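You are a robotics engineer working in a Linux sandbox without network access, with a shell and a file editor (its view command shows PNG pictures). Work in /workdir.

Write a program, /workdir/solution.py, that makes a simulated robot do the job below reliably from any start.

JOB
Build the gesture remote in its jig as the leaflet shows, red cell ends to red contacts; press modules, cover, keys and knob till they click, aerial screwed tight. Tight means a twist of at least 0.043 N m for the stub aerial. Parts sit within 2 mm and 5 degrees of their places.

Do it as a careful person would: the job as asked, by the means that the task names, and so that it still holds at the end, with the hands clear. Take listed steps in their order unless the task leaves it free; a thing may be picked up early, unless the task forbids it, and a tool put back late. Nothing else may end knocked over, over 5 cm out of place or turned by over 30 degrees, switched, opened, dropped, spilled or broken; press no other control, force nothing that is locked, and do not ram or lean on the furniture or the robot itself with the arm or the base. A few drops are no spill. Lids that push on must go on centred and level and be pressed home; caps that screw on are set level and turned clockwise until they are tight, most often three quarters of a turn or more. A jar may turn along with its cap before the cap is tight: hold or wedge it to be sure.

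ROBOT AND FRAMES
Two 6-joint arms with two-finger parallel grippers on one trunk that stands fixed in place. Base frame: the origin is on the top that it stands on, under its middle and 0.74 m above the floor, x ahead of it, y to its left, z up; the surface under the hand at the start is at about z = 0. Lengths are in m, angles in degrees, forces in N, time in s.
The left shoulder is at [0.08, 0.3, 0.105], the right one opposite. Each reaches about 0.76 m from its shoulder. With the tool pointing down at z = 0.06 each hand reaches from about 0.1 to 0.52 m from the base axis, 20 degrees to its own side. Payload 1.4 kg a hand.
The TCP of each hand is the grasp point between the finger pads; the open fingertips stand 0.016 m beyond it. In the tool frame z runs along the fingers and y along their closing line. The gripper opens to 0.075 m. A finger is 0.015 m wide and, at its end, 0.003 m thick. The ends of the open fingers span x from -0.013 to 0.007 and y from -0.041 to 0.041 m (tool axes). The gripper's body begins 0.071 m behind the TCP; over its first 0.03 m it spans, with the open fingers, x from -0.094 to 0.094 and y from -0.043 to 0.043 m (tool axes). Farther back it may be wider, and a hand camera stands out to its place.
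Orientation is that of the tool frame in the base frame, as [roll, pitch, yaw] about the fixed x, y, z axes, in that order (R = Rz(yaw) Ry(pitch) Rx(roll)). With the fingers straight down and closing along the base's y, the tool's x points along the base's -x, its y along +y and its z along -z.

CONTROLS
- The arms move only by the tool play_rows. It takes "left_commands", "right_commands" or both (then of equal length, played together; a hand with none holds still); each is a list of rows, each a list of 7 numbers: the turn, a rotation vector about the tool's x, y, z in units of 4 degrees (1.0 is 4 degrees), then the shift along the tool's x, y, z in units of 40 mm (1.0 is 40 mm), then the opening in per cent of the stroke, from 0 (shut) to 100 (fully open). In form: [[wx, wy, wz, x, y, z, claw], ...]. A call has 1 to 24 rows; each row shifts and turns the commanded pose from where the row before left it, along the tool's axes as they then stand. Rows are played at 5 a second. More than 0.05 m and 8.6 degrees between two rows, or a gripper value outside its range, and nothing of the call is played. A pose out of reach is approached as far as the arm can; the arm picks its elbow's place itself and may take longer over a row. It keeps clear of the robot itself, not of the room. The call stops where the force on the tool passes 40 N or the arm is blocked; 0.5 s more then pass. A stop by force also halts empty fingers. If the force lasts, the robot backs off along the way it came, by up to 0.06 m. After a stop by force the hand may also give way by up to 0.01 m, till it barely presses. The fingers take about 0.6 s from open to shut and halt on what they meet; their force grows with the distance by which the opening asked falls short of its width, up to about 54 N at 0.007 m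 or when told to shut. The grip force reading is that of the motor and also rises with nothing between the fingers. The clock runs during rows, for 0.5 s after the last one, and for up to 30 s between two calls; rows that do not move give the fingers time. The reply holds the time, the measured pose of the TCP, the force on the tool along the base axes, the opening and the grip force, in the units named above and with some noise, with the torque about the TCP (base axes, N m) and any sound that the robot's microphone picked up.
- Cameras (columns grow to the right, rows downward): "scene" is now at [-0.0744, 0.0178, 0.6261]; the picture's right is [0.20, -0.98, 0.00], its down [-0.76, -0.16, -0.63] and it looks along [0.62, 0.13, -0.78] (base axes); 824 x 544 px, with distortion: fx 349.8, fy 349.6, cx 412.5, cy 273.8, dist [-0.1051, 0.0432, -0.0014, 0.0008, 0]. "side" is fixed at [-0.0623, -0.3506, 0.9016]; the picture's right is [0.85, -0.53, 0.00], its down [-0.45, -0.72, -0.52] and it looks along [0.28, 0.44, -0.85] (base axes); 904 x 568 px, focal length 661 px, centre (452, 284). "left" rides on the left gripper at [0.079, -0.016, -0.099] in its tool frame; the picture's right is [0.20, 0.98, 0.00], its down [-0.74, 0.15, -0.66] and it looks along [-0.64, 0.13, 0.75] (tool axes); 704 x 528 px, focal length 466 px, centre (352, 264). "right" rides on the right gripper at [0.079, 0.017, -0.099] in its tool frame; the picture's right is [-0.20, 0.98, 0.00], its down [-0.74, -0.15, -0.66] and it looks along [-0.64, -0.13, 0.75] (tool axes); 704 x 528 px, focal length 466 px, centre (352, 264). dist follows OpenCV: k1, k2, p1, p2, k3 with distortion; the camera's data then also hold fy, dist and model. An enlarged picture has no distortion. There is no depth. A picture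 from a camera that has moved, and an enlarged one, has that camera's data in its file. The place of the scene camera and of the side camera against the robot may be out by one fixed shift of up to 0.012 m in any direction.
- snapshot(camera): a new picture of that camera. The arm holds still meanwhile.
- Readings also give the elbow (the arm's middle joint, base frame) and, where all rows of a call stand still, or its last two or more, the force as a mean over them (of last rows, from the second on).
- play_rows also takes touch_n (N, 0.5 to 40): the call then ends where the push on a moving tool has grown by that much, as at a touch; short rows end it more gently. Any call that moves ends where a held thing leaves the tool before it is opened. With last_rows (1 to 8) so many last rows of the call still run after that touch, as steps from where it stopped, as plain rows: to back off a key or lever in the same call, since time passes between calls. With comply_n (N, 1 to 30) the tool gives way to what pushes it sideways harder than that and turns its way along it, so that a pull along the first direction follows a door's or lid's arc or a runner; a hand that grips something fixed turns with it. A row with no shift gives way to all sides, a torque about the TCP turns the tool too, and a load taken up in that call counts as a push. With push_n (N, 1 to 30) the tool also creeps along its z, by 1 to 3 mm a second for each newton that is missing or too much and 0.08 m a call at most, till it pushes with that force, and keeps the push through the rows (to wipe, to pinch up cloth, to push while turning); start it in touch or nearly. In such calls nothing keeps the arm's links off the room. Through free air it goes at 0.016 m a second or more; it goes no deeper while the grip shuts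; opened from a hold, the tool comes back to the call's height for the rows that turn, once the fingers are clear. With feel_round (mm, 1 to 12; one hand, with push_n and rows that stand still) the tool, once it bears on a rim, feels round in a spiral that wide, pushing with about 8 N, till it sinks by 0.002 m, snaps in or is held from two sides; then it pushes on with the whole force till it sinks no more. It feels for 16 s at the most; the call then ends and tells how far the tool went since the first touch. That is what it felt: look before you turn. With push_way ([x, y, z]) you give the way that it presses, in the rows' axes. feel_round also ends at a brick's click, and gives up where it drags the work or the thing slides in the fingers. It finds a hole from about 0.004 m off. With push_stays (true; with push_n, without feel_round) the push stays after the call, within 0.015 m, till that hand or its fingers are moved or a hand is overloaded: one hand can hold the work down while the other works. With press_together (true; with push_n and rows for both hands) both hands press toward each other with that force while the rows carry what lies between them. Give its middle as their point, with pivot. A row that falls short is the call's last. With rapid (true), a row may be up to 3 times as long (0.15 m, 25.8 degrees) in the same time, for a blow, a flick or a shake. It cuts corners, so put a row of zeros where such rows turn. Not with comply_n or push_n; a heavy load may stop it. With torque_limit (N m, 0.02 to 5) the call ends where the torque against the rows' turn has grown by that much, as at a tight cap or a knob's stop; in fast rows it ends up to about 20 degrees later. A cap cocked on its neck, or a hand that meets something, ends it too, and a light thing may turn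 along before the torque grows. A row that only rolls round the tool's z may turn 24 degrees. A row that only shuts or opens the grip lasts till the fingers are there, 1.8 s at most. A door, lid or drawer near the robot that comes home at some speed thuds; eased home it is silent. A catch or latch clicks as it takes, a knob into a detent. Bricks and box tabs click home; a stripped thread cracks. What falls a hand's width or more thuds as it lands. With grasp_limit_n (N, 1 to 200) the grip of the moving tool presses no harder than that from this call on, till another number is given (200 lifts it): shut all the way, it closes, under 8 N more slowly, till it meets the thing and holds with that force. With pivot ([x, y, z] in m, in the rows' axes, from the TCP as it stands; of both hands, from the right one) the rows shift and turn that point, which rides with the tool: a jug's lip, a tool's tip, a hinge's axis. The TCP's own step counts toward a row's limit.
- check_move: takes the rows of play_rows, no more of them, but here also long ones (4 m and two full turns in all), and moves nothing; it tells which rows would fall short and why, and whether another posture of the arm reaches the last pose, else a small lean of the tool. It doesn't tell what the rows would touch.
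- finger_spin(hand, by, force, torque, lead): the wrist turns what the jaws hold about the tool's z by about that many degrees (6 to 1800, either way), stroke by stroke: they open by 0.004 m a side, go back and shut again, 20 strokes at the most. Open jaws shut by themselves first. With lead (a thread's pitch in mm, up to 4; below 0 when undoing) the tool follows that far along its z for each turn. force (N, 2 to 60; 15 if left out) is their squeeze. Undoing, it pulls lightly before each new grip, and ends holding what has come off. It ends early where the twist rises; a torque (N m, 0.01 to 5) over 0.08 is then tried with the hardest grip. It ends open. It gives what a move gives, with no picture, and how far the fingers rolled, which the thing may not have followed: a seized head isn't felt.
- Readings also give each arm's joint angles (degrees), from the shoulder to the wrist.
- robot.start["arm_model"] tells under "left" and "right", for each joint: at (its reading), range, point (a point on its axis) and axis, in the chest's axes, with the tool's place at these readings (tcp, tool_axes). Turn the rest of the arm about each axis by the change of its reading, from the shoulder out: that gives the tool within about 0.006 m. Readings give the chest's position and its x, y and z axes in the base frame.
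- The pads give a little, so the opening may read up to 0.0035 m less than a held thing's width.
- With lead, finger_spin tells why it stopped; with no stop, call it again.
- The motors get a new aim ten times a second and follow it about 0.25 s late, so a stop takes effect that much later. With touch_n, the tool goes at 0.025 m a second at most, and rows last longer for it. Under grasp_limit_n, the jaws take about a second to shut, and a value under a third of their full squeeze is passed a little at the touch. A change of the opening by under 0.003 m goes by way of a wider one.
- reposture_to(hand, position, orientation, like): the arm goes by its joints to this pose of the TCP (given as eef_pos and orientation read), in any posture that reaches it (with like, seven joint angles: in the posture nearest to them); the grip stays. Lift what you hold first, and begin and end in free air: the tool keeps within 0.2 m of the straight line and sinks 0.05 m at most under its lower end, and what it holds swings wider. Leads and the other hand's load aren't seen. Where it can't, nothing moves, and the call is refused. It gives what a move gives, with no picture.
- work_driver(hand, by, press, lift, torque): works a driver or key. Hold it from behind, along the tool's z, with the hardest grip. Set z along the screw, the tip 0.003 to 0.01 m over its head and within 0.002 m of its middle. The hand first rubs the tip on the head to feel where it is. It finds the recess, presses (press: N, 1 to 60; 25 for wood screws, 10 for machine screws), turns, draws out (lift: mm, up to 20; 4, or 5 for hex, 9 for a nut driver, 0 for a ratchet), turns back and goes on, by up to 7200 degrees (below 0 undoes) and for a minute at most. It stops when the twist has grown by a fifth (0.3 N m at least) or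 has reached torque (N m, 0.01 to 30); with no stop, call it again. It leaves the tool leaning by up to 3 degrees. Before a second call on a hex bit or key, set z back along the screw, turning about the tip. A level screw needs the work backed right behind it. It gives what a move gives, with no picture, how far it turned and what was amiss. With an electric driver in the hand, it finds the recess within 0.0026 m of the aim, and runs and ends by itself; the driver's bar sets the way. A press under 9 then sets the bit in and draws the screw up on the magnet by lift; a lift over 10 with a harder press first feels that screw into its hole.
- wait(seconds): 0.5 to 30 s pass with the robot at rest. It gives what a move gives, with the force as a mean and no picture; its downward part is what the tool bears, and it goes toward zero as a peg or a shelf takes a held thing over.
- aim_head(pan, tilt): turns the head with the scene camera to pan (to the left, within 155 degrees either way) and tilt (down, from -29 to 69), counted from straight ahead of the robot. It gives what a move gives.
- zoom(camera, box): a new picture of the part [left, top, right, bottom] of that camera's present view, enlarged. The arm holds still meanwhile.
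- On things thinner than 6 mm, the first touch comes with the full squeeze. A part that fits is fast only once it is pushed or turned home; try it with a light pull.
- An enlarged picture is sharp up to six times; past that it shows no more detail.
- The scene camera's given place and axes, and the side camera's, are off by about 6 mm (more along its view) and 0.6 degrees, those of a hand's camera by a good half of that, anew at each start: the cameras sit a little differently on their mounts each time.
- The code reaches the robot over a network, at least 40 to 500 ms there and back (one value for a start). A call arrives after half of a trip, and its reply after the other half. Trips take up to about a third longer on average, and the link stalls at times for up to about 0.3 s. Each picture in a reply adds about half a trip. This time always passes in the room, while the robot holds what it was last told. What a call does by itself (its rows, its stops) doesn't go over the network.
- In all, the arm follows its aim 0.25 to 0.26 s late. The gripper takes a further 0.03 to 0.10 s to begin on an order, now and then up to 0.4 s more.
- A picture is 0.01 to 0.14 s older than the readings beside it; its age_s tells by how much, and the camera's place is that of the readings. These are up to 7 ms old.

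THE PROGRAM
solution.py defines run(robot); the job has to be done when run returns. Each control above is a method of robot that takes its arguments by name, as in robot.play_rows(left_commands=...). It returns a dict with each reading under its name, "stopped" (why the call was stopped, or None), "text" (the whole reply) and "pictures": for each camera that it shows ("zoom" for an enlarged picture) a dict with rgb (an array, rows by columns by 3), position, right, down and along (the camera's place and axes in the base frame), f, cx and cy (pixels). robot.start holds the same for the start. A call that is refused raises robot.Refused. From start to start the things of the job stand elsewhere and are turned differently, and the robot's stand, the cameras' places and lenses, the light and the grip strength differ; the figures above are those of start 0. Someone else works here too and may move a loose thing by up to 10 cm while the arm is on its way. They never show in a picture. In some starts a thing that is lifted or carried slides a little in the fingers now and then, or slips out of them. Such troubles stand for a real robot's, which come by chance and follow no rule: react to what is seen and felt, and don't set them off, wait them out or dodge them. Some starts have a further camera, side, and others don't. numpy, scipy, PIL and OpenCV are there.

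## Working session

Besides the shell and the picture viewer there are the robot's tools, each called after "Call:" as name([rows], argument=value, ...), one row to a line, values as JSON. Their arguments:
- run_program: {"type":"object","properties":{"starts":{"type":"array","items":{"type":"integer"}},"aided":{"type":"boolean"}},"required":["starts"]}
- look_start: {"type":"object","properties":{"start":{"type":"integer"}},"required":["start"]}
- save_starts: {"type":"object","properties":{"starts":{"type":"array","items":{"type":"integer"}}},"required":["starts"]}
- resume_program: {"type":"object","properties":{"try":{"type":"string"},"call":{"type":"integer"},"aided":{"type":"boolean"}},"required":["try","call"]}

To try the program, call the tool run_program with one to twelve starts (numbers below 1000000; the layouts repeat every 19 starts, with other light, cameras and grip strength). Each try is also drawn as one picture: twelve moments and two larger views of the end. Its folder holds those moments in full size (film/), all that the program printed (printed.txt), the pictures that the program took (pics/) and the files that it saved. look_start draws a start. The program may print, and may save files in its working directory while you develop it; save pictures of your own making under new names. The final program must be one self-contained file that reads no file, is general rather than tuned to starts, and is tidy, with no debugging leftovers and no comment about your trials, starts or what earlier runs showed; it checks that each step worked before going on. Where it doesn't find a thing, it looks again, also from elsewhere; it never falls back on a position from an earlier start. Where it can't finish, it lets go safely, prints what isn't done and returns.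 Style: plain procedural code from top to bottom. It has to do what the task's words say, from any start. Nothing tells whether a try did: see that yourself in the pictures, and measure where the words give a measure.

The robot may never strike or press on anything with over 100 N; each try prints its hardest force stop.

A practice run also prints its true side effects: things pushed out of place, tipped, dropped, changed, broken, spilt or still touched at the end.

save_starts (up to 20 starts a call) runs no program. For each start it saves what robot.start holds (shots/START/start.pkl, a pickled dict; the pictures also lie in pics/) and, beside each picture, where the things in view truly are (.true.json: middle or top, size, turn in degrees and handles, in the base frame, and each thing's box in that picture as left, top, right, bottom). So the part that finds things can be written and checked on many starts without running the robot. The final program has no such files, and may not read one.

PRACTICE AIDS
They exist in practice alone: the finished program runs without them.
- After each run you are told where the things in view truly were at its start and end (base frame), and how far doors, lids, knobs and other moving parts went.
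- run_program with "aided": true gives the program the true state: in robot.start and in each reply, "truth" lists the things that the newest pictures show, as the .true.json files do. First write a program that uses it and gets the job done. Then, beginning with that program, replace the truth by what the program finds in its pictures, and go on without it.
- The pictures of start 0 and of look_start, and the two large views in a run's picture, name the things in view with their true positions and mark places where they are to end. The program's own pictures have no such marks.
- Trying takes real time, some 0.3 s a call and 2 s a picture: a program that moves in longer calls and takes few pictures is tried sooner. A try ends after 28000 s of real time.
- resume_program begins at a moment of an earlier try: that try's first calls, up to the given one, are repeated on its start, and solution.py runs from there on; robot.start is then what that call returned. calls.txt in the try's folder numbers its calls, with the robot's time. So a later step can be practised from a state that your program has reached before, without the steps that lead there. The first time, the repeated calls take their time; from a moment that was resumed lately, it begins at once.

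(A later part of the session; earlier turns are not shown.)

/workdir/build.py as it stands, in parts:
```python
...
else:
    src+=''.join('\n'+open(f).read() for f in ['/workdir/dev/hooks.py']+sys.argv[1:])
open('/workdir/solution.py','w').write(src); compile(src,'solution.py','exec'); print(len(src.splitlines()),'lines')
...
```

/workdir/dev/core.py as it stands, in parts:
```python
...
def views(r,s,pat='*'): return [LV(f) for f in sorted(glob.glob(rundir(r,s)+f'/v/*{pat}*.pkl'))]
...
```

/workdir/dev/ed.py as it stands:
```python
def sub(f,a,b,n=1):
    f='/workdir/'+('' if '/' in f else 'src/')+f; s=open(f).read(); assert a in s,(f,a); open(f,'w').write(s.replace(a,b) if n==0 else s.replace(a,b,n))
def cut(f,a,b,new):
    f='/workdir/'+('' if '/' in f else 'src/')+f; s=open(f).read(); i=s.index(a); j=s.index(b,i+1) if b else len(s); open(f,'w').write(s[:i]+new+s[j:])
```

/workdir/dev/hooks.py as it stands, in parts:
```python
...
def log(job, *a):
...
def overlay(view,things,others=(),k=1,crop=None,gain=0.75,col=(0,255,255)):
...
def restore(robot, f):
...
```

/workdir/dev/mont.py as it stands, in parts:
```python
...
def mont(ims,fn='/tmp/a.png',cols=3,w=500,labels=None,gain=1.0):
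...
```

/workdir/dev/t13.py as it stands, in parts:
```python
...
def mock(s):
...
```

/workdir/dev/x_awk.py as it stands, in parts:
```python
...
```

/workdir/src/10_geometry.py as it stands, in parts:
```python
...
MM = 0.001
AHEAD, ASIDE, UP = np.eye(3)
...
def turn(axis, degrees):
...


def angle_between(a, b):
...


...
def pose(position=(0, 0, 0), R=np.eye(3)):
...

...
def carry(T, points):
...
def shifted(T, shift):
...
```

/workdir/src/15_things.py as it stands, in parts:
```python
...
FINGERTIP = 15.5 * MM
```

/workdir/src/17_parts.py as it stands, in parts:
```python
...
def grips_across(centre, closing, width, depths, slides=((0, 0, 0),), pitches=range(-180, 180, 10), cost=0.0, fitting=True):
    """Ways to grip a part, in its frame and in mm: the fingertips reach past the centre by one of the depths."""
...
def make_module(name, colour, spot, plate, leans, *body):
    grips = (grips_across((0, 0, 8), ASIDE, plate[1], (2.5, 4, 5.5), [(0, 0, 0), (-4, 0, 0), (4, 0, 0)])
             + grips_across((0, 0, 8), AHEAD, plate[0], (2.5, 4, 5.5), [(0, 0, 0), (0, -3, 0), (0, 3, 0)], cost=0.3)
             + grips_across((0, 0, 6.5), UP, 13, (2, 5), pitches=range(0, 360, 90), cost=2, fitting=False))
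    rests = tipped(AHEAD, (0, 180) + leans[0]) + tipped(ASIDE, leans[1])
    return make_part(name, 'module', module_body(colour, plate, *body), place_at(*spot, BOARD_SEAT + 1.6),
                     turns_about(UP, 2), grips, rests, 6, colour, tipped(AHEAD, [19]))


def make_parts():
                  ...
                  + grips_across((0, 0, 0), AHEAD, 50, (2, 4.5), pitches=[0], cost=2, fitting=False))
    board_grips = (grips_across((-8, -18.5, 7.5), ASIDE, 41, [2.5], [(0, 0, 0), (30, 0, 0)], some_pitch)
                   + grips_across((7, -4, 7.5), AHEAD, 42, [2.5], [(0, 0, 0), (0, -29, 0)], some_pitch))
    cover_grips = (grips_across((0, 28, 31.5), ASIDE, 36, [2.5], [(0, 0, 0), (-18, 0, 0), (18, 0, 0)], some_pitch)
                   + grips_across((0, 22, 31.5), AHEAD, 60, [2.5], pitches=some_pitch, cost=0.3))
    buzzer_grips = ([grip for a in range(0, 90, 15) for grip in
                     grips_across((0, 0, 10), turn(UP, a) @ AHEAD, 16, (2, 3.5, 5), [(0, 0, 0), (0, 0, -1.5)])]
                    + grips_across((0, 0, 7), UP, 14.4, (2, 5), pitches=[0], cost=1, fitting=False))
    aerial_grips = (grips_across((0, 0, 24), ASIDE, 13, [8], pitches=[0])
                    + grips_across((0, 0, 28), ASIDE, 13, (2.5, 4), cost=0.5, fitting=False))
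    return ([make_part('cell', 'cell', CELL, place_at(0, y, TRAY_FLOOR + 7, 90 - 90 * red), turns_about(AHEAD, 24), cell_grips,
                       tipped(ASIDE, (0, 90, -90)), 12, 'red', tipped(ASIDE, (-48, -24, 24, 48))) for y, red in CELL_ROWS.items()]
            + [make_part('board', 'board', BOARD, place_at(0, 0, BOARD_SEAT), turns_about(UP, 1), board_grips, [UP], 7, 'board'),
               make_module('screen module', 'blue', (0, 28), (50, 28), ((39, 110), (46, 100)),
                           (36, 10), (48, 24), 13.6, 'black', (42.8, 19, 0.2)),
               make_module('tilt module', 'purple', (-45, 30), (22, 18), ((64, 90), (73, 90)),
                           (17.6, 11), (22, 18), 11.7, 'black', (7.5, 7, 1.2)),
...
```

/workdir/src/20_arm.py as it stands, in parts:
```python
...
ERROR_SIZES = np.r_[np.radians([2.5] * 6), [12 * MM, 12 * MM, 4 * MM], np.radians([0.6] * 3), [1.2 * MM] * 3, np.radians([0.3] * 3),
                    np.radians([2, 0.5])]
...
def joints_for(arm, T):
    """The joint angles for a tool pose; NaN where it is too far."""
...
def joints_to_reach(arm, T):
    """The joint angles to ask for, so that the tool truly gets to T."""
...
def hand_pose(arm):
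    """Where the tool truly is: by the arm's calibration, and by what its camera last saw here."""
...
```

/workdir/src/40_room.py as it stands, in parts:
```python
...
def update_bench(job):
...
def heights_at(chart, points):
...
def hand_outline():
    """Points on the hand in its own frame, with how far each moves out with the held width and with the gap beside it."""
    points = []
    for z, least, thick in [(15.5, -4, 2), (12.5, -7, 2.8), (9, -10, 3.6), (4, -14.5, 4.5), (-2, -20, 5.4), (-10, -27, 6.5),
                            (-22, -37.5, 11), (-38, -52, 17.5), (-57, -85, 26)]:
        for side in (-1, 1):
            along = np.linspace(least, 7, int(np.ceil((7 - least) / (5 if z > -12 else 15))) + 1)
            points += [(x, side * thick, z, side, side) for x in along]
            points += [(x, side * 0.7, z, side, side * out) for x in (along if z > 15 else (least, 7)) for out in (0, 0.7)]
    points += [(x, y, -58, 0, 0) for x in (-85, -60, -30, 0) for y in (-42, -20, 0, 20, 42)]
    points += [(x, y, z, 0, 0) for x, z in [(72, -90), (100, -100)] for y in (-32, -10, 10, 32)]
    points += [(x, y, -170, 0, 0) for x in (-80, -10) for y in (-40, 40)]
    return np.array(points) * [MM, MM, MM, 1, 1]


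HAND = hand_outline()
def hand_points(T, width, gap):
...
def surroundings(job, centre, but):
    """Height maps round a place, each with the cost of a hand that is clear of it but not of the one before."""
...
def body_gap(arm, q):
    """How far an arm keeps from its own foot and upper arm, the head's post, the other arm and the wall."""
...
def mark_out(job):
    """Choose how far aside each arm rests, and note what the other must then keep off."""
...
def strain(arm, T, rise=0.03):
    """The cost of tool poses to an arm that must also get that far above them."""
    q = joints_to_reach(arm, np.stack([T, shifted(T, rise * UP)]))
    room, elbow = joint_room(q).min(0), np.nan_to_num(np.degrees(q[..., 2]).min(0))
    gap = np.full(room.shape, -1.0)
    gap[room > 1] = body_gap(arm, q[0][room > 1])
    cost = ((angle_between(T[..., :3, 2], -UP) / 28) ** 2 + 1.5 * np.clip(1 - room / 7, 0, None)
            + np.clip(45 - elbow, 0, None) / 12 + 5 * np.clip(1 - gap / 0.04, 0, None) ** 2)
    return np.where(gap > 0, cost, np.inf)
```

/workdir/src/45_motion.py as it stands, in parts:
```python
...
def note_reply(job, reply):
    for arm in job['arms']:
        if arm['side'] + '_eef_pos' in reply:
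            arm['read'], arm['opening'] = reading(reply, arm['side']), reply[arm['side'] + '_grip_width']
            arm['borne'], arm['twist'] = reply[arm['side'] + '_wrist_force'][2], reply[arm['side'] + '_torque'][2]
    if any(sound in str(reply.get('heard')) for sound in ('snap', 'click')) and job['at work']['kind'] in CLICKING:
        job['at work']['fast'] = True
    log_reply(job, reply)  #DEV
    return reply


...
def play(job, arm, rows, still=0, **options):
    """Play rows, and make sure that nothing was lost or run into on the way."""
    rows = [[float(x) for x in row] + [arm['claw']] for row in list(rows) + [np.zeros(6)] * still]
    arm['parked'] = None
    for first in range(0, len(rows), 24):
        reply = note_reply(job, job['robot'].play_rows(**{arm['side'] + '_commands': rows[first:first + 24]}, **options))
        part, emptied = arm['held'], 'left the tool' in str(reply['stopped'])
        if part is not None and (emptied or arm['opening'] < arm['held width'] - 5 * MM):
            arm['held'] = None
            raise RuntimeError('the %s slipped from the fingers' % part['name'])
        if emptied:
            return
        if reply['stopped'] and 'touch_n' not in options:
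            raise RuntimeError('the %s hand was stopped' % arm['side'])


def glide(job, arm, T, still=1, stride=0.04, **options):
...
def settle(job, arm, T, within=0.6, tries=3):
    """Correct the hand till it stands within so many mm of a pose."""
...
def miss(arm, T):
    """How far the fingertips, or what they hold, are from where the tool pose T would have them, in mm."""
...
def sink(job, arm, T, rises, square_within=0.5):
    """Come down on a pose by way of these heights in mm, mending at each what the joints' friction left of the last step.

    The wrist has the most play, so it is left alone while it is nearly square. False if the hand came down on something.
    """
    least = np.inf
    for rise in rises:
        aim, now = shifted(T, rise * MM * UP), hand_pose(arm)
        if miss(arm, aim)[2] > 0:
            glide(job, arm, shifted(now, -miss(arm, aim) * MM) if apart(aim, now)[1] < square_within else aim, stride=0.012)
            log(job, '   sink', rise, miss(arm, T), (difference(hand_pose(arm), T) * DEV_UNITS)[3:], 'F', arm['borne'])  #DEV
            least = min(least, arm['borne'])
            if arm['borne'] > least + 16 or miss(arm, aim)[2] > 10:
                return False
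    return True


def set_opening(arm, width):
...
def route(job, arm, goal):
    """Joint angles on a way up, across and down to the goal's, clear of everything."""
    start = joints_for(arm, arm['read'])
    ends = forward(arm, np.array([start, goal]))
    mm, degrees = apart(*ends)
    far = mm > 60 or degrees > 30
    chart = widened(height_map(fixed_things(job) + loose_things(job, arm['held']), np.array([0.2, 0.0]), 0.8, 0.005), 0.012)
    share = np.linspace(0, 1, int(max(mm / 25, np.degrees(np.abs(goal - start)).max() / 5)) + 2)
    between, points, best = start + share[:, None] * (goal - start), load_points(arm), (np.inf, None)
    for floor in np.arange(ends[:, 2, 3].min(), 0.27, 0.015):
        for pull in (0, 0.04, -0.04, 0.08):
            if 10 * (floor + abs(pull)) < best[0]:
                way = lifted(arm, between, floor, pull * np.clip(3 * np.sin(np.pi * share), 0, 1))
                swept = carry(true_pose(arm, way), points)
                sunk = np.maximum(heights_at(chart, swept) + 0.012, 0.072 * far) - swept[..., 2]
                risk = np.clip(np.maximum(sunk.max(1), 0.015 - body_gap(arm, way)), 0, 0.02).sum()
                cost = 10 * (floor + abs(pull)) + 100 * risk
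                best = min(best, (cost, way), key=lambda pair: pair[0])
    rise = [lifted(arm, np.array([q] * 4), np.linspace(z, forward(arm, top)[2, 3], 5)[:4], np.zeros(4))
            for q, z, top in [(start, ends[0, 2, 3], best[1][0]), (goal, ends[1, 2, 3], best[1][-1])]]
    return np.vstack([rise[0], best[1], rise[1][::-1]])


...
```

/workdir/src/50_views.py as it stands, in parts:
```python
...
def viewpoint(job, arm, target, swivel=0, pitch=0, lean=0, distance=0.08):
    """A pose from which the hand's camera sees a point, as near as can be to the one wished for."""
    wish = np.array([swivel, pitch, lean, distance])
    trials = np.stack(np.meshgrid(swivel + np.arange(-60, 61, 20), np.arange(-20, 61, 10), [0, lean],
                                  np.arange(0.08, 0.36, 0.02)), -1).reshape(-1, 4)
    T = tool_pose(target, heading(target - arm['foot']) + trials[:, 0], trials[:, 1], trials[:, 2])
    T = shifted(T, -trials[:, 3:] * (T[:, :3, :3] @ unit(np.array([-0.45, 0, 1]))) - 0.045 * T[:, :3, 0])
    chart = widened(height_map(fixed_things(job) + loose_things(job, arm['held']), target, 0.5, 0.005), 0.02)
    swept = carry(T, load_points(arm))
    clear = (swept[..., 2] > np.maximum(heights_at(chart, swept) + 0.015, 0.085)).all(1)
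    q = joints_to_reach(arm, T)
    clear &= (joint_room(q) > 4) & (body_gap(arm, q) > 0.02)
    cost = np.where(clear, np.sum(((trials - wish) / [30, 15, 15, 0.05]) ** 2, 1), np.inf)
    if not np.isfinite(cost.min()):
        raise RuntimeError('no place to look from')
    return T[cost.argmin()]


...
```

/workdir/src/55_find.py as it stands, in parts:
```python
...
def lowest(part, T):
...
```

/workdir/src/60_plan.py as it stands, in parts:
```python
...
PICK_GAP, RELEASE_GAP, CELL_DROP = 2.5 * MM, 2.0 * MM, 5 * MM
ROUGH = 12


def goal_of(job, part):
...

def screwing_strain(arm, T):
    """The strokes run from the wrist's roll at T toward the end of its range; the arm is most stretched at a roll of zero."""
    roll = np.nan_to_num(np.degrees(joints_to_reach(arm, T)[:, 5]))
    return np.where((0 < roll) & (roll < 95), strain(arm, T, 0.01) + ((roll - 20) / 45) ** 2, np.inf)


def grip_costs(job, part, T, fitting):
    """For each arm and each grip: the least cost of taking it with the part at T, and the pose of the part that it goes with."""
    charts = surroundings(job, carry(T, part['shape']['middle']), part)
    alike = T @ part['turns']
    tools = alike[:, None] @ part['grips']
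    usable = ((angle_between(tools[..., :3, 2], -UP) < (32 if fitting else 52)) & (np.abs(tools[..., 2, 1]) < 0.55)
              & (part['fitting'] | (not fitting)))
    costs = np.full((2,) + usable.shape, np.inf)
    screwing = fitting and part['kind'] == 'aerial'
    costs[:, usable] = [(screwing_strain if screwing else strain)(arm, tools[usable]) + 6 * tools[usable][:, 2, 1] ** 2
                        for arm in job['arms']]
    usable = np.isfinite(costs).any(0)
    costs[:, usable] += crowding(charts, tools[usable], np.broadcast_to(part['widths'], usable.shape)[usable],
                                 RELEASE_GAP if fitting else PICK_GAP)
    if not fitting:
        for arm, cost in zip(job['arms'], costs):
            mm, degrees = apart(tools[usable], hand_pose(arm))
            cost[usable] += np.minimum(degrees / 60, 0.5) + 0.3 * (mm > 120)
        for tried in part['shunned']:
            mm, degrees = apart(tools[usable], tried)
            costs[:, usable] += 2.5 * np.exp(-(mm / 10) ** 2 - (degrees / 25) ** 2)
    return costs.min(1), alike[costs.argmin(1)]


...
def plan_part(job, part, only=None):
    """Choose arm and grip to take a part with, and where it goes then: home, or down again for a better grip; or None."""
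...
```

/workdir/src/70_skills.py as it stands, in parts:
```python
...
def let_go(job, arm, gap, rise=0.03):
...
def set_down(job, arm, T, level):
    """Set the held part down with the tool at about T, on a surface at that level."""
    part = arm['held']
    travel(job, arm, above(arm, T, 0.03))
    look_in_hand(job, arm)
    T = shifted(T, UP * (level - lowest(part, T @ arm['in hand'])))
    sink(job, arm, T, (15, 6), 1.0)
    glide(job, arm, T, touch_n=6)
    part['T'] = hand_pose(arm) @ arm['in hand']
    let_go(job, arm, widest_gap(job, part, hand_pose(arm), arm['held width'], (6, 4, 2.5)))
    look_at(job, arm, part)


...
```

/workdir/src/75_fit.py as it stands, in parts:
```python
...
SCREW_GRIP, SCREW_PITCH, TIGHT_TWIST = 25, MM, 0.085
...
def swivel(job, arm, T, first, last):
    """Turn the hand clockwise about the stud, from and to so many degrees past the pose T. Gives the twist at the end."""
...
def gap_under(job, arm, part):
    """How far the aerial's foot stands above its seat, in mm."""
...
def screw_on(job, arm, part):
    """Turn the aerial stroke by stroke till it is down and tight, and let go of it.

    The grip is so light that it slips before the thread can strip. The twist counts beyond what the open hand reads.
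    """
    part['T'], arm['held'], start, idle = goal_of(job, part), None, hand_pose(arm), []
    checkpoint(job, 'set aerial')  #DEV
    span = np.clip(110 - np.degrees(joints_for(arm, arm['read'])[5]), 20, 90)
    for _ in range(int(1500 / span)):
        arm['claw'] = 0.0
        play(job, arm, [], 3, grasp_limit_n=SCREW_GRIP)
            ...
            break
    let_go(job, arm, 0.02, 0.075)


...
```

```bash
cd /workdir; cat > /tmp/e.py <<'EOF'
import sys; sys.path.insert(0,'/workdir/dev')
from ed import *
sub('src/40_room.py',"""+ 5 * np.clip(1 - gap / 0.04, 0, None) ** 2)
    return np.where(gap > 0, cost, np.inf)""","""+ 4 * np.clip(1 - gap / 0.035, 0, None) ** 2 + np.clip(9 - gap / MM, 0, None))
    return np.where(gap > -0.008, cost, np.inf)""")
sub('src/50_views.py',"(body_gap(arm, q) > 0.02)","(body_gap(arm, q) > 0.015)")
sub('src/45_motion.py',"for pull in (0, 0.04, -0.04, 0.08):","for pull in (0, 0.04, -0.04, 0.08, -0.09):")
EOF
python /tmp/e.py; cat > /tmp/t.py <<'EOF'
import sys; sys.path.insert(0,'/workdir/dev')
from t13 import *
class R: start={}; Refused=ValueError
f=sorted(glob.glob('runs/021_start45/cp/*aerial*'))[0]
job,_=restore(R,f); mark_out(job); p=job['parts'][-1]
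G=goal_of(job,p); print(G[:3,3])
for a in job['arms']:
    T=(G@p['turns'])@p['grips'][0]; q=joints_to_reach(a,T); q2=joints_to_reach(a,shifted(T,.01*UP))
    print(a['side'],np.linalg.norm((G[:3,3]-a['foot'])[:2]),(a['errors']/ERROR_SIZES)[:6])
    for i in range(24):
        if -30<np.degrees(q[i,5])<120: print(np.degrees(q[i]).round(),np.degrees(q2[i]).round(),screwing_strain(a,T[i:i+1]))
for s in range(19):
    j=mock(s); G=goal_of(j,j['parts'][-1]); print(s,[round(float(np.linalg.norm((G[:3,3]-a['foot'])[:2])),3) for a in j['arms']],end=' ')
EOF
python /tmp/t.py
```

```text
[ 0.39 -0.01  0.06]
left 0.45410556889694076 [ 0.14 -0.32  0.52 -0.75  0.29  0.85]
[-47.  58.  25.  98.   0.  41.] [-47.  nan  nan  nan   0.  41.] [inf]
[-46.  nan  nan  nan   0.  27.] [-46.  nan  nan  nan   0.  27.] [inf]
[-44.  nan  nan  nan   0.  14.] [-44.  nan  nan  nan   0.  14.] [inf]
[-43.  nan  nan  nan   0.  -0.] [-43.  nan  nan  nan   0.  -0.] [inf]
[-42.  nan  nan  nan   0. -14.] [-42.  nan  nan  nan   0. -14.] [inf]
[-41.  63.  16. 101.   0. -28.] [-41.  nan  nan  nan   0. -28.] [inf]
[-48.  38.  62.  82.  -1. 115.] [-48.  38.  59.  85.  -1. 115.] [inf]
[-49.  41.  57.  84.  -0.  99.] [-49.  41.  54.  87.  -0.  99.] [inf]
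[-49.  45.  51.  87.  -0.  84.] [-49.  45.  47.  90.  -0.  84.] [inf]
[-48.  49.  43.  90.  -0.  70.] [-48.  50.  39.  93.  -0.  70.] [inf]
[-48.  53.  35.  93.   0.  55.] [-48.  55.  29.  97.   0.  55.] [inf]
right 0.4376057334917319 [-0.19  0.2   0.04 -1.16 -1.02 -0.85]
[ 36.  36.  65.  82.   2. 113.] [ 36.  36.  62.  84.   2. 113.] [inf]
[36. 39. 60. 84.  2. 97.] [36. 39. 57. 86.  2. 97.] [inf]
[36. 43. 54. 86.  2. 82.] [36. 43. 51. 89.  2. 82.] [inf]
[36. 46. 47. 89.  2. 68.] [36. 47. 43. 92.  2. 68.] [inf]
[37. 51. 39. 92.  2. 54.] [37. 52. 34. 96.  2. 54.] [inf]
[38. 55. 31. 96.  2. 40.] [ 38.  59.  21. 102.   2.  39.] [inf]
[ 39.  62.  18. 102.   2.  26.] [39. nan nan nan  2. 26.] [inf]
[40. nan nan nan  2. 12.] [40. nan nan nan  2. 12.] [inf]
[42. nan nan nan  1. -2.] [42. nan nan nan  1. -2.] [inf]
[ 43.  nan  nan  nan   1. -15.] [ 43.  nan  nan  nan   1. -15.] [inf]
[ 44.  58.  25.  99.   1. -29.] [ 44.  nan  nan  nan   1. -29.] [inf]
0 [0.386, 0.508] 1 [0.448, 0.435] 2 [0.484, 0.404] 3 [0.413, 0.4] 4 [0.522, 0.376] 5 [0.448, 0.436] 6 [0.448, 0.436] 7 [0.448, 0.436] 8 [0.484, 0.404] 9 [0.603, 0.336] 10 [0.522, 0.376] 11 [0.69, 0.324] 12 [0.522, 0.376] 13 [0.522, 0.376] 14 [0.522, 0.376] 15 [0.484, 0.404] 16 [0.522, 0.376] 17 [0.522, 0.376] 18 [0.448, 0.435] 
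```

```bash
cd /workdir; W=150 ./lg 21 47 400 '.' | grep -B12 -A3 "ERR 149" | cut -c7- | grep -v locate; echo; W=150 ./lg 21 47 400 '.' | grep -B8 -A3 "reply 166" | cut -c7-; echo; W=150 ./lg 21 40 400 '.' | grep -B7 "ERR 83" | cut -c7-;  echo; W=150 ./lg 21 50 400 '.' | grep -B7 "ERR 255" | cut -c7-; echo;  W=150 ./lg 21 51 400 '.' | grep -B7 "ERR 228" | cut -c7-; echo; W=150 ./lg 21 48 400 '.' | grep -B8 "ERR 185" | cut -c7-
```

```text
  46 plan yellow key right 8.84 False tilt 42.81 17.74 41.55  (to [360.0 -295.0 25.4] 10.00)
  47 look yellow key (0.68 0.70) [-0.6 1.7 0.0] 89.79 18.25
  47 plan yellow key right 9.31 False tilt 19.80 15.24 62.72  (to [360.0 -295.0 26.5] 20.00)
  48 look yellow key (0.58 0.67) [-1.3 -1.1 -2.1] 88.35 15.77
  48 plan yellow key right 8.35 False tilt 28.35 3.57 8.48  (to [330.0 -265.0 26.0] 15.00)
  48    sink 22.00 [-0.8 0.6 23.4] [0.1 0.0 0.1] F 2.80
  48    sink 14 [-0.7 -0.0 14.0] [0.2 0.1 0.1] F 1.90
  48    sink 9 [0.0 -0.1 9.0] [0.2 0.1 0.2] F 1.90
  49    sink 4 [0.4 -0.1 6.3] [0.2 0.3 0.2] F 6.80
  49    sink 0 [0.6 1.3 5.6] [1.1 -0.5 0.3] F 19.80
  49 ERR 149 the fingers did not get round the yellow key 
  49 checkpoint 149 after yellow key
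  49 plan yellow key right 9.67 False tilt 28.35 6.25 179.19  (to [330.0 -325.0 26.5] 20.00)

  50    sink 14 [0.2 -1.0 14.4] [-0.0 -0.1 -0.0] F 2.50
  50    sink 9 [0.7 -0.4 9.7] [-0.0 -0.2 0.0] F 1.70
  50    sink 4 [0.5 -0.3 4.2] [-0.1 -0.1 -0.0] F 1.90
  50    sink 0 [-0.0 0.2 0.4] [-0.1 -0.2 0.0] F 2.40
  50 grip 16.00 15.00 [-0.4 0.2 -1.2] gap 5.00
  51 in hand yellow key 0.71 [-0.2 -0.1 -0.6 0.1 0.6 -0.2] w 15.00 []
  51    sink 15 [0.9 -1.8 17.4] [-0.8 -0.4 -0.3] F 3.40
  51    sink 6 [1.8 -4.9 15.7] [-3.6 -1.6 -0.8] F 26.80
  51   reply 166 stopped in row 1 (right hand): the force on the tool changed by as much as was asked; the commanded pose now l  F [-0.2 0.7 0.4
  51 locate right 0.00 [0.0 0.0 0.0 0.0 -0.0 -0.0]
  51 look yellow key (0.70 0.87) [-5.9 0.6 -21.9] 0.58 19.75
  51 checkpoint 169 after yellow key

  36 look radio module (0.55 0.82) [-2.8 3.2 -2.1] 102.91 14.20
  37 plan radio module right 9.77 False tilt 42.93 5.59 2.75  (to [270.0 -130.0 25.8] 15.00)
  37    sink 22.00 [-0.8 -1.3 24.1] [-0.0 -0.0 -0.2] F 3.00
  37    sink 14 [0.4 0.1 14.1] [0.0 -0.1 -0.3] F 2.60
  37    sink 9 [0.2 0.6 9.5] [0.0 -0.1 -0.2] F 1.80
  37    sink 4 [-0.6 -0.7 5.2] [-0.2 0.0 -0.3] F 5.50
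  37    sink 0 [-0.3 -1.0 4.8] [-0.5 0.0 -0.2] F 15.40
  37 ERR 83 the fingers did not get round the radio module 

  56 look yellow key (0.57 0.80) [-5.3 -0.2 -0.3] 91.02 -0.21
  57 plan yellow key right 9.05 False tilt 41.02 6.31 3.53  (to [255.0 -85.0 26.0] 15.00)
  57    sink 22.00 [0.5 1.7 24.6] [0.6 0.2 -0.3] F 1.50
  57    sink 14 [-0.0 1.2 14.8] [1.0 0.4 -0.4] F 1.70
  57    sink 9 [-0.1 -0.3 10.1] [0.3 -0.3 -0.4] F 1.50
  57    sink 4 [-0.2 0.6 9.1] [0.5 -0.2 -0.3] F 12.70
  57    sink 0 [-1.5 2.2 7.8] [1.6 0.5 -0.2] F 28.20
  57 ERR 255 the fingers did not get round the yellow key 

  50 look white key (0.92 0.90) [-1.5 -0.2 -1.7] 177.77 16.10
  51 plan white key right 21.87 False tilt 41.15 2.89 2.85  (to [345.0 -205.0 27.0] 105.00)
  51    sink 22.00 [0.0 0.6 22.7] [0.3 -0.3 -0.1] F 2.60
  51    sink 14 [-0.5 -0.0 13.3] [0.3 -0.3 -0.1] F 2.30
  51    sink 9 [0.2 0.8 10.2] [0.4 -0.3 -0.1] F 2.60
  51    sink 4 [0.1 -0.8 6.3] [-0.2 -0.6 -0.2] F 11.80
  51    sink 0 [-0.1 -2.2 5.0] [-1.0 -0.9 -0.2] F 32.60
  51 ERR 228 the fingers did not get round the white key 

  52 look screen module (0.72 0.82) [-1.6 -4.3 2.9] 39.29 2.71
  52 plan screen module left 29.35 False tilt 0.98 4.61 0.87 rough (to [345.0 395.0 11.7] 17.42)
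  52    sink 22.00 [-1.0 3.0 18.0] [1.0 0.7 0.3] F 1.50
  52    sink 14 [0.2 -0.3 15.0] [0.0 -0.1 0.2] F 0.10
  52    sink 9 [0.0 -0.0 7.8] [0.0 -0.1 0.2] F 2.10
  52    sink 4 [-0.0 0.2 4.0] [-0.0 -0.2 0.2] F 1.30
  52    sink 0 [0.4 -1.5 3.0] [-0.3 -0.3 0.2] F 1.50
  52 grip 54.84 18.20 [-10.2 -11.1 9.9] gap 5.00
  52 ERR 185 the screen module slipped from the fingers 
```

```bash
cd /workdir; cat > /tmp/t.py <<'EOF'
import sys; sys.path.insert(0,'/workdir/dev')
from t13 import *
class R: start={}; Refused=ValueError
for s,n,name,dz in [(47,149,'yellow key',6.5),(40,83,'radio module',5.5),(50,255,'yellow key',9.3),(51,228,'white key',6.8)]:
    job,_=restore(R,glob.glob(f'runs/021_start{s}/cp/{n:04d}*')[0]); p=[p for p in job['parts'] if p['name']==name][0]
    T=p['aimed at'][0]; ch=surroundings(job,T[:3,3],p)[3][0]
    P=hand_points(T[None],np.array([.016]),.005)[0]; c=(P[:,2]-heights_at(ch,P))/MM; i=np.argsort(c)[:3]
    print(s,'tool x up %.2f y up %.2f'%(T[2,0],T[2,1]),'tip z',(carry(T,FINGERTIP*UP)/MM).round(1),'ground',lowest(p,p['T'])/MM,'blocked at',dz)
    print('   ',[(tuple((HAND[k,:3]/MM).round().astype(int).tolist()),round(float(c[k]),1),round(float(heights_at(ch,P[k])/MM))) for k in i])
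    far=HAND[:,2]<-.03; k=np.flatnonzero(far)[c[far].argmin()]; print('    body',(HAND[k,:3]/MM).round(),c[k].round(1))
EOF
python /tmp/t.py; grep -n "" runs/021_start47/log.txt | grep -A3 "ERR 149" | cut -c1-150; ls runs/021_start47/v | tail -22
```

```text
47 tool x up 0.47 y up 0.01 tip z [ 356.9 -288.2   24.4] ground 18.0 blocked at 6.5
    [((-52, 18, -38), 2.4, 45), ((-85, 1, -57), 3.3, 45), ((-85, 26, -57), 3.5, 45)]
    body [-52.  18. -38.] 2.4
40 tool x up 0.68 y up -0.02 tip z [ 310.4 -153.4   27.2] ground 18.0 blocked at 5.5
    [((-85, 26, -57), 3.6, 18), ((-85, 1, -57), 4.1, 18), ((-85, 1, -57), 4.2, 18)]
    body [-85.  26. -57.] 3.6
50 tool x up 0.66 y up 0.01 tip z [ 240.8 -395.8    6.5] ground 0.0 blocked at 9.3
    [((-4, -2, 16), 3.8, 0), ((-4, -1, 16), 3.8, 0), ((-4, -1, 16), 3.8, 0)]
    body [-85. -26. -57.] 5.1
51 tool x up 0.66 y up -0.03 tip z [ 319.3 -187.7   22.9] ground 18.0 blocked at 6.8
    [((-4, 2, 16), 1.8, 18), ((-4, 1, 16), 1.9, 18), ((-4, 1, 16), 2.0, 18)]
    body [-85.  -1. -57.] 3.9
207:  262   49 ERR 149 the fingers did not get round the yellow key 
208:  262   49 checkpoint 149 after yellow key
209:  262   49 plan yellow key right 9.67 False tilt 28.35 6.25 179.19  (to [330.0 -325.0 26.5] 20.00)
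210:  272   49 locate right 0.81 [2.3 -5.4 -0.6 -0.2 -0.1 0.0]
025_hand_purple_key.pkl
026_look_purple_key.pkl
027_look_purple_key.pkl
028_hand_purple_key.pkl
029_look_purple_key.pkl
030_look_purple_key.pkl
031_hand_purple_key.pkl
032_hand_purple_key.pkl
033_look_purple_key.pkl
034_look_yellow_key.pkl
035_look_yellow_key.pkl
036_hand_yellow_key.pkl
037_look_yellow_key.pkl
038_look_yellow_key.pkl
039_look_yellow_key.pkl
040_look_yellow_key.pkl
041_hand_yellow_key.pkl
042_look_yellow_key.pkl
043_look_yellow_key.pkl
044_hand_yellow_key.pkl
045_hand_yellow_key.pkl
046_look_yellow_key.pkl
```

```bash
cd /workdir
cat > /tmp/e.py <<'EOF'
import sys; sys.path.insert(0,'/workdir/dev')
from ed import *
sub('src/40_room.py',"(-57, -85, 26)]","(-52, -95, 26)]")
sub('src/40_room.py',"[(x, y, -58, 0, 0) for x in (-85, -60, -30, 0)","[(x, y, -55, 0, 0) for x in (-95, -65, -30, 0)")
sub('src/45_motion.py',"least + 16","least + 9")
sub('src/45_motion.py',"""            arm['borne'], arm['twist'] = reply[arm['side'] + '_wrist_force'][2], reply[arm['side'] + '_torque'][2]""",
"""            arm['borne'], arm['twist'] = reply[arm['side'] + '_wrist_force'][2], -arm['read'][:3, 2] @ reply[arm['side'] + '_torque']""")
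sub('src/45_motion.py',"""        if part is not None and (emptied or arm['opening'] < arm['held width'] - 5 * MM):
            arm['held'] = None
            raise RuntimeError('the %s slipped from the fingers' % part['name'])
""","""        if part is not None and (emptied or arm['opening'] < 4 * MM):
            arm['held'] = None
            raise RuntimeError('the %s slipped from the fingers' % part['name'])
        if part is not None and arm['opening'] < arm['held width'] - 5 * MM:
            arm['held width'] = arm['opening']
            raise RuntimeError('the %s turned in the fingers' % part['name'])
""")
sub('src/70_skills.py',"""    sink(job, arm, T, (15, 6), 1.0)
    glide(job, arm, T, touch_n=6)
""","""    if sink(job, arm, T, (20, 13, 6), 1.0):
        glide(job, arm, T, touch_n=6)
""")
sub('src/17_parts.py',"""             + grips_across((0, 0, 6.5), UP, 13,""","""             + grips_across((0, 0, 8), ASIDE, plate[1], (1.5, 4), np.outer([-1, 1], AHEAD) * plate[0] / 3, cost=1, fitting=False)
             + grips_across((0, 0, 8), AHEAD, plate[0], (1.5, 4), np.outer([-1, 1], ASIDE) * plate[1] / 3, cost=1, fitting=False)
             + grips_across((0, 0, 6.5), UP, 13,""")
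sub('src/17_parts.py',"grips_across((0, 0, 24), ASIDE, 13, [8], pitches=[0])","grips_across((0, 0, 24), ASIDE, 13, [8], pitches=(0, 10, 20))")
cut('src/60_plan.py','def screwing_strain','def grip_costs','''def screwing_strain(arm, T, stud):
    """The strain of a clockwise stroke about the stud that begins at the tool poses T."""
    swings = pose(stud) @ pose(R=turn(UP, -np.linspace(-6, STROKE, 4))) @ pose(-stud)
    return strain(arm, swings[:, None] @ T, 0.012).max(0)


''')
sub('src/60_plan.py',"""    screwing = fitting and part['kind'] == 'aerial'
    costs[:, usable] = [(screwing_strain if screwing else strain)(arm, tools[usable]) + 6 * tools[usable][:, 2, 1] ** 2
                        for arm in job['arms']]
""","""    screwing = fitting and part['kind'] == 'aerial'
    costs[:, usable] = [(screwing_strain(arm, tools[usable], T[:3, 3]) if screwing else strain(arm, tools[usable]))
                        + 6 * tools[usable][:, 2, 1] ** 2 for arm in job['arms']]
""")
sub('src/60_plan.py',"ROUGH = 12\n","ROUGH, STROKE = 12, 80\n")
cut('src/75_fit.py',"    span = np.clip(110","    let_go(job, arm, 0.02, 0.075)","""    for _ in range(1600 // STROKE):
        arm['claw'] = 0.0
        play(job, arm, [], 3, grasp_limit_n=SCREW_GRIP)
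        gripped, T = arm['opening'] > 0.6 * arm['held width'], hand_pose(arm)
        twists.append(np.mean([swivel(job, arm, T, first, first + STROKE / 3) for first in np.arange(3) * STROKE / 3]))
        set_opening(arm, arm['held width'] + 0.012)
        play(job, arm, [], 2)
        swivel(job, arm, start, STROKE, -6)
        idle.append(swivel(job, arm, start, -6, 0))
        settle(job, arm, start, 0.8, 2)
        log(job, 'spin', np.degrees(joints_for(arm, arm['read'])), 'twist', twists[-1], 'idle', idle[-1], np.median(idle), gripped, miss(arm, start))  #DEV
        part['fast'] = min(twists[-2:]) - np.median(idle) > TIGHT_TWIST and gap_under(job, arm, part) < 1.5
        if part['fast'] or not gripped:
            break
""")
sub('src/75_fit.py',"part['T'], arm['held'], start, idle = goal_of(job, part), None, hand_pose(arm), []","part['T'], arm['held'], start, twists, idle = goal_of(job, part), None, hand_pose(arm), [0.0], []")
EOF
python /tmp/e.py; cat > /tmp/t.py <<'EOF'
import sys; sys.path.insert(0,'/workdir/dev')
from t13 import *
class R: start={}; Refused=ValueError
def show(job,p):
    pl=plan_part(job,p)
    if pl is None: print(p['name'],'none'); return
    g=p['grips'][pl['grip']]; a=pl['from']@g; b=pl['to']@g
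    print(p['name'],pl['arm']['side'],round(pl['cost'],1),pl['home'],'w',p['widths'][pl['grip']],'tilts %.0f %.0f'%(angle_between(a[:3,2],-UP),angle_between(b[:3,2],-UP)),'x up %.2f'%b[2,0],np.degrees(joints_to_reach(pl['arm'],a)).round(),np.degrees(joints_to_reach(pl['arm'],b)).round(),'gap %.0f'%(body_gap(pl['arm'],joints_to_reach(pl['arm'],a))*1000))
job,_=restore(R,sorted(glob.glob('runs/021_start45/cp/*aerial*'))[0]); show(job,job['parts'][-1])
for s in (0,2,3,4,9,11):
    j=mock(s)
    for p in j['parts'][:-1]: p['done']=True
    update_bench(j); show(j,j['parts'][-1])
for s in (48,50):
    job,_=restore(R,glob.glob(f'runs/021_start{s}/cp/*calibrated*')[0]); show(job,job['parts'][4])
job,_=restore(R,sorted(glob.glob('runs/021_start48/cp/*cell*'))[0]); p=job['parts'][2]; print(p['T'],job['arms'][0]['errors'][6:12]*1000,job['bench'][:3,3]); show(job,p)
job,_=restore(R,glob.glob(f'runs/021_start41/cp/*calibrated*')[0]); show(job,job['parts'][6]); show(job,job['parts'][7])
EOF
python /tmp/t.py
```

```text
aerial none
aerial left 0.7 True w 0.013000000000000001 tilts 0 0 x up 0.00 [ 31.   9. 112.  59.  -0.  31.] [ -26.   23.   85.   72.   -0. -101.] gap 100
aerial left 4.8 False w 0.013000000000000001 tilts 0 0 x up -0.00 [  1.  -0. 122.  58.  -0.   1.] [ -73.   17.  107.   56.   -0. -103.] gap 55
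aerial left 5.0 False w 0.013000000000000001 tilts 0 0 x up -0.00 [ 12. -11. 132.  59.  -0.  27.] [-66.  39.  69.  72.  -0. -66.] gap 30
aerial left 3.3 False w 0.013000000000000001 tilts 0 0 x up -0.00 [-10.   1. 121.  58.  -0. -10.] [ -73.   17.  107.   56.   -0. -103.] gap 70
aerial right 2.7 True w 0.013000000000000001 tilts 10 10 x up 0.17 [  73.   49.   55.   74.   10. -108.] [ 8. 29. 78. 81. -6. 38.] gap 73
aerial right 0.3 True w 0.013000000000000001 tilts 0 0 x up 0.00 [54. 39. 69. 72. -0. 54.] [  6.  12.  99.  69.  -0. -84.] gap 141
screen module none
screen module none
[[-0.26  0.97 -0.    0.11]
 [-0.97 -0.26 -0.    0.3 ]
 [-0.    0.    1.    0.01]
 [ 0.    0.    0.    1.  ]] [ 3.04 -7.48  2.26 11.7   5.45  0.79] [ 0.35 -0.05  0.02]
cell none
radio module right 17.1 False w 0.026000000000000002 tilts 22 15 x up 0.26 [ 68. -27. 149.  38.  10.  30.] [ 25.  11. 117.  59. -13.  69.] gap 27
buzzer left 8.4 False w 0.016 tilts 33 35 x up 0.57 [  20.   -1.  132.   61.  -32. -105.] [ 46.  -1. 140.  43.  35. -88.] gap 81
```

```bash
cd /workdir; sed -i 's/pitches=(0, 10, 20))/pitches=(0, -10, -20))/' src/17_parts.py; python /tmp/t.py | head -7; cat > /tmp/t2.py <<'EOF'
import sys; sys.path.insert(0,'/workdir/dev')
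from core import *
ims=[];lab=[]
for s,pat,k in [(48,'look_screen',0),(48,'look_screen',1),(50,'look_screen',0),(50,'look_screen',1)]:
    d=views(21,s,pat)[k]; ims.append(overlay(d['view'],d['things'])); lab.append('%d %s'%(s,os.path.basename(d['file'])[:-4]))
for d in views(21,48):
    T=[T for n,T,_ in d['parts'] if n=='cell'][2]
    if T is not None: ims.append(overlay(d['view'],d['things'])); lab.append(os.path.basename(d['file'])[:-4]+d['view']['camera']); break
for d in views(21,48,'scan_scene')[:1]: ims.append(overlay(d['view'],d['things'])); lab.append(os.path.basename(d['file'])[:-4])
mont(ims,cols=3,w=460,labels=lab)
EOF
python /tmp/t2.py
```

```text
aerial left 1.1 True w 0.013000000000000001 tilts 10 10 x up -0.17 [ 15.  -7. 128.  51.  -2.  -6.] [-42.  42.  54.  77.  -7. -43.] gap 56
aerial left 0.7 True w 0.013000000000000001 tilts 0 0 x up 0.00 [ 31.   9. 112.  59.  -0.  31.] [ -26.   23.   85.   72.   -0. -101.] gap 100
aerial left 2.0 True w 0.013000000000000001 tilts 20 20 x up -0.34 [ -0. -20. 138.  43.  -5. -14.] [-49.  42.  55.  66. -11. -32.] gap 41
aerial left 1.1 True w 0.013000000000000001 tilts 10 10 x up -0.17 [ 22. -20. 137.  57.  -8. -53.] [-47.  32.  70.  75. -10. -76.] gap 50
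aerial left 3.3 False w 0.013000000000000001 tilts 0 0 x up -0.00 [-10.   1. 121.  58.  -0. -10.] [ -73.   17.  107.   56.   -0. -103.] gap 70
aerial right 2.1 True w 0.013000000000000001 tilts 20 20 x up -0.34 [ 64.  45.  59.  56.  -4. -10.] [ 13.  10. 101.  59. -18. -61.] gap 117
aerial right 0.3 True w 0.013000000000000001 tilts 0 0 x up 0.00 [54. 39. 69. 72. -0. 54.] [  6.  12.  99.  69.  -0. -84.] gap 141
```

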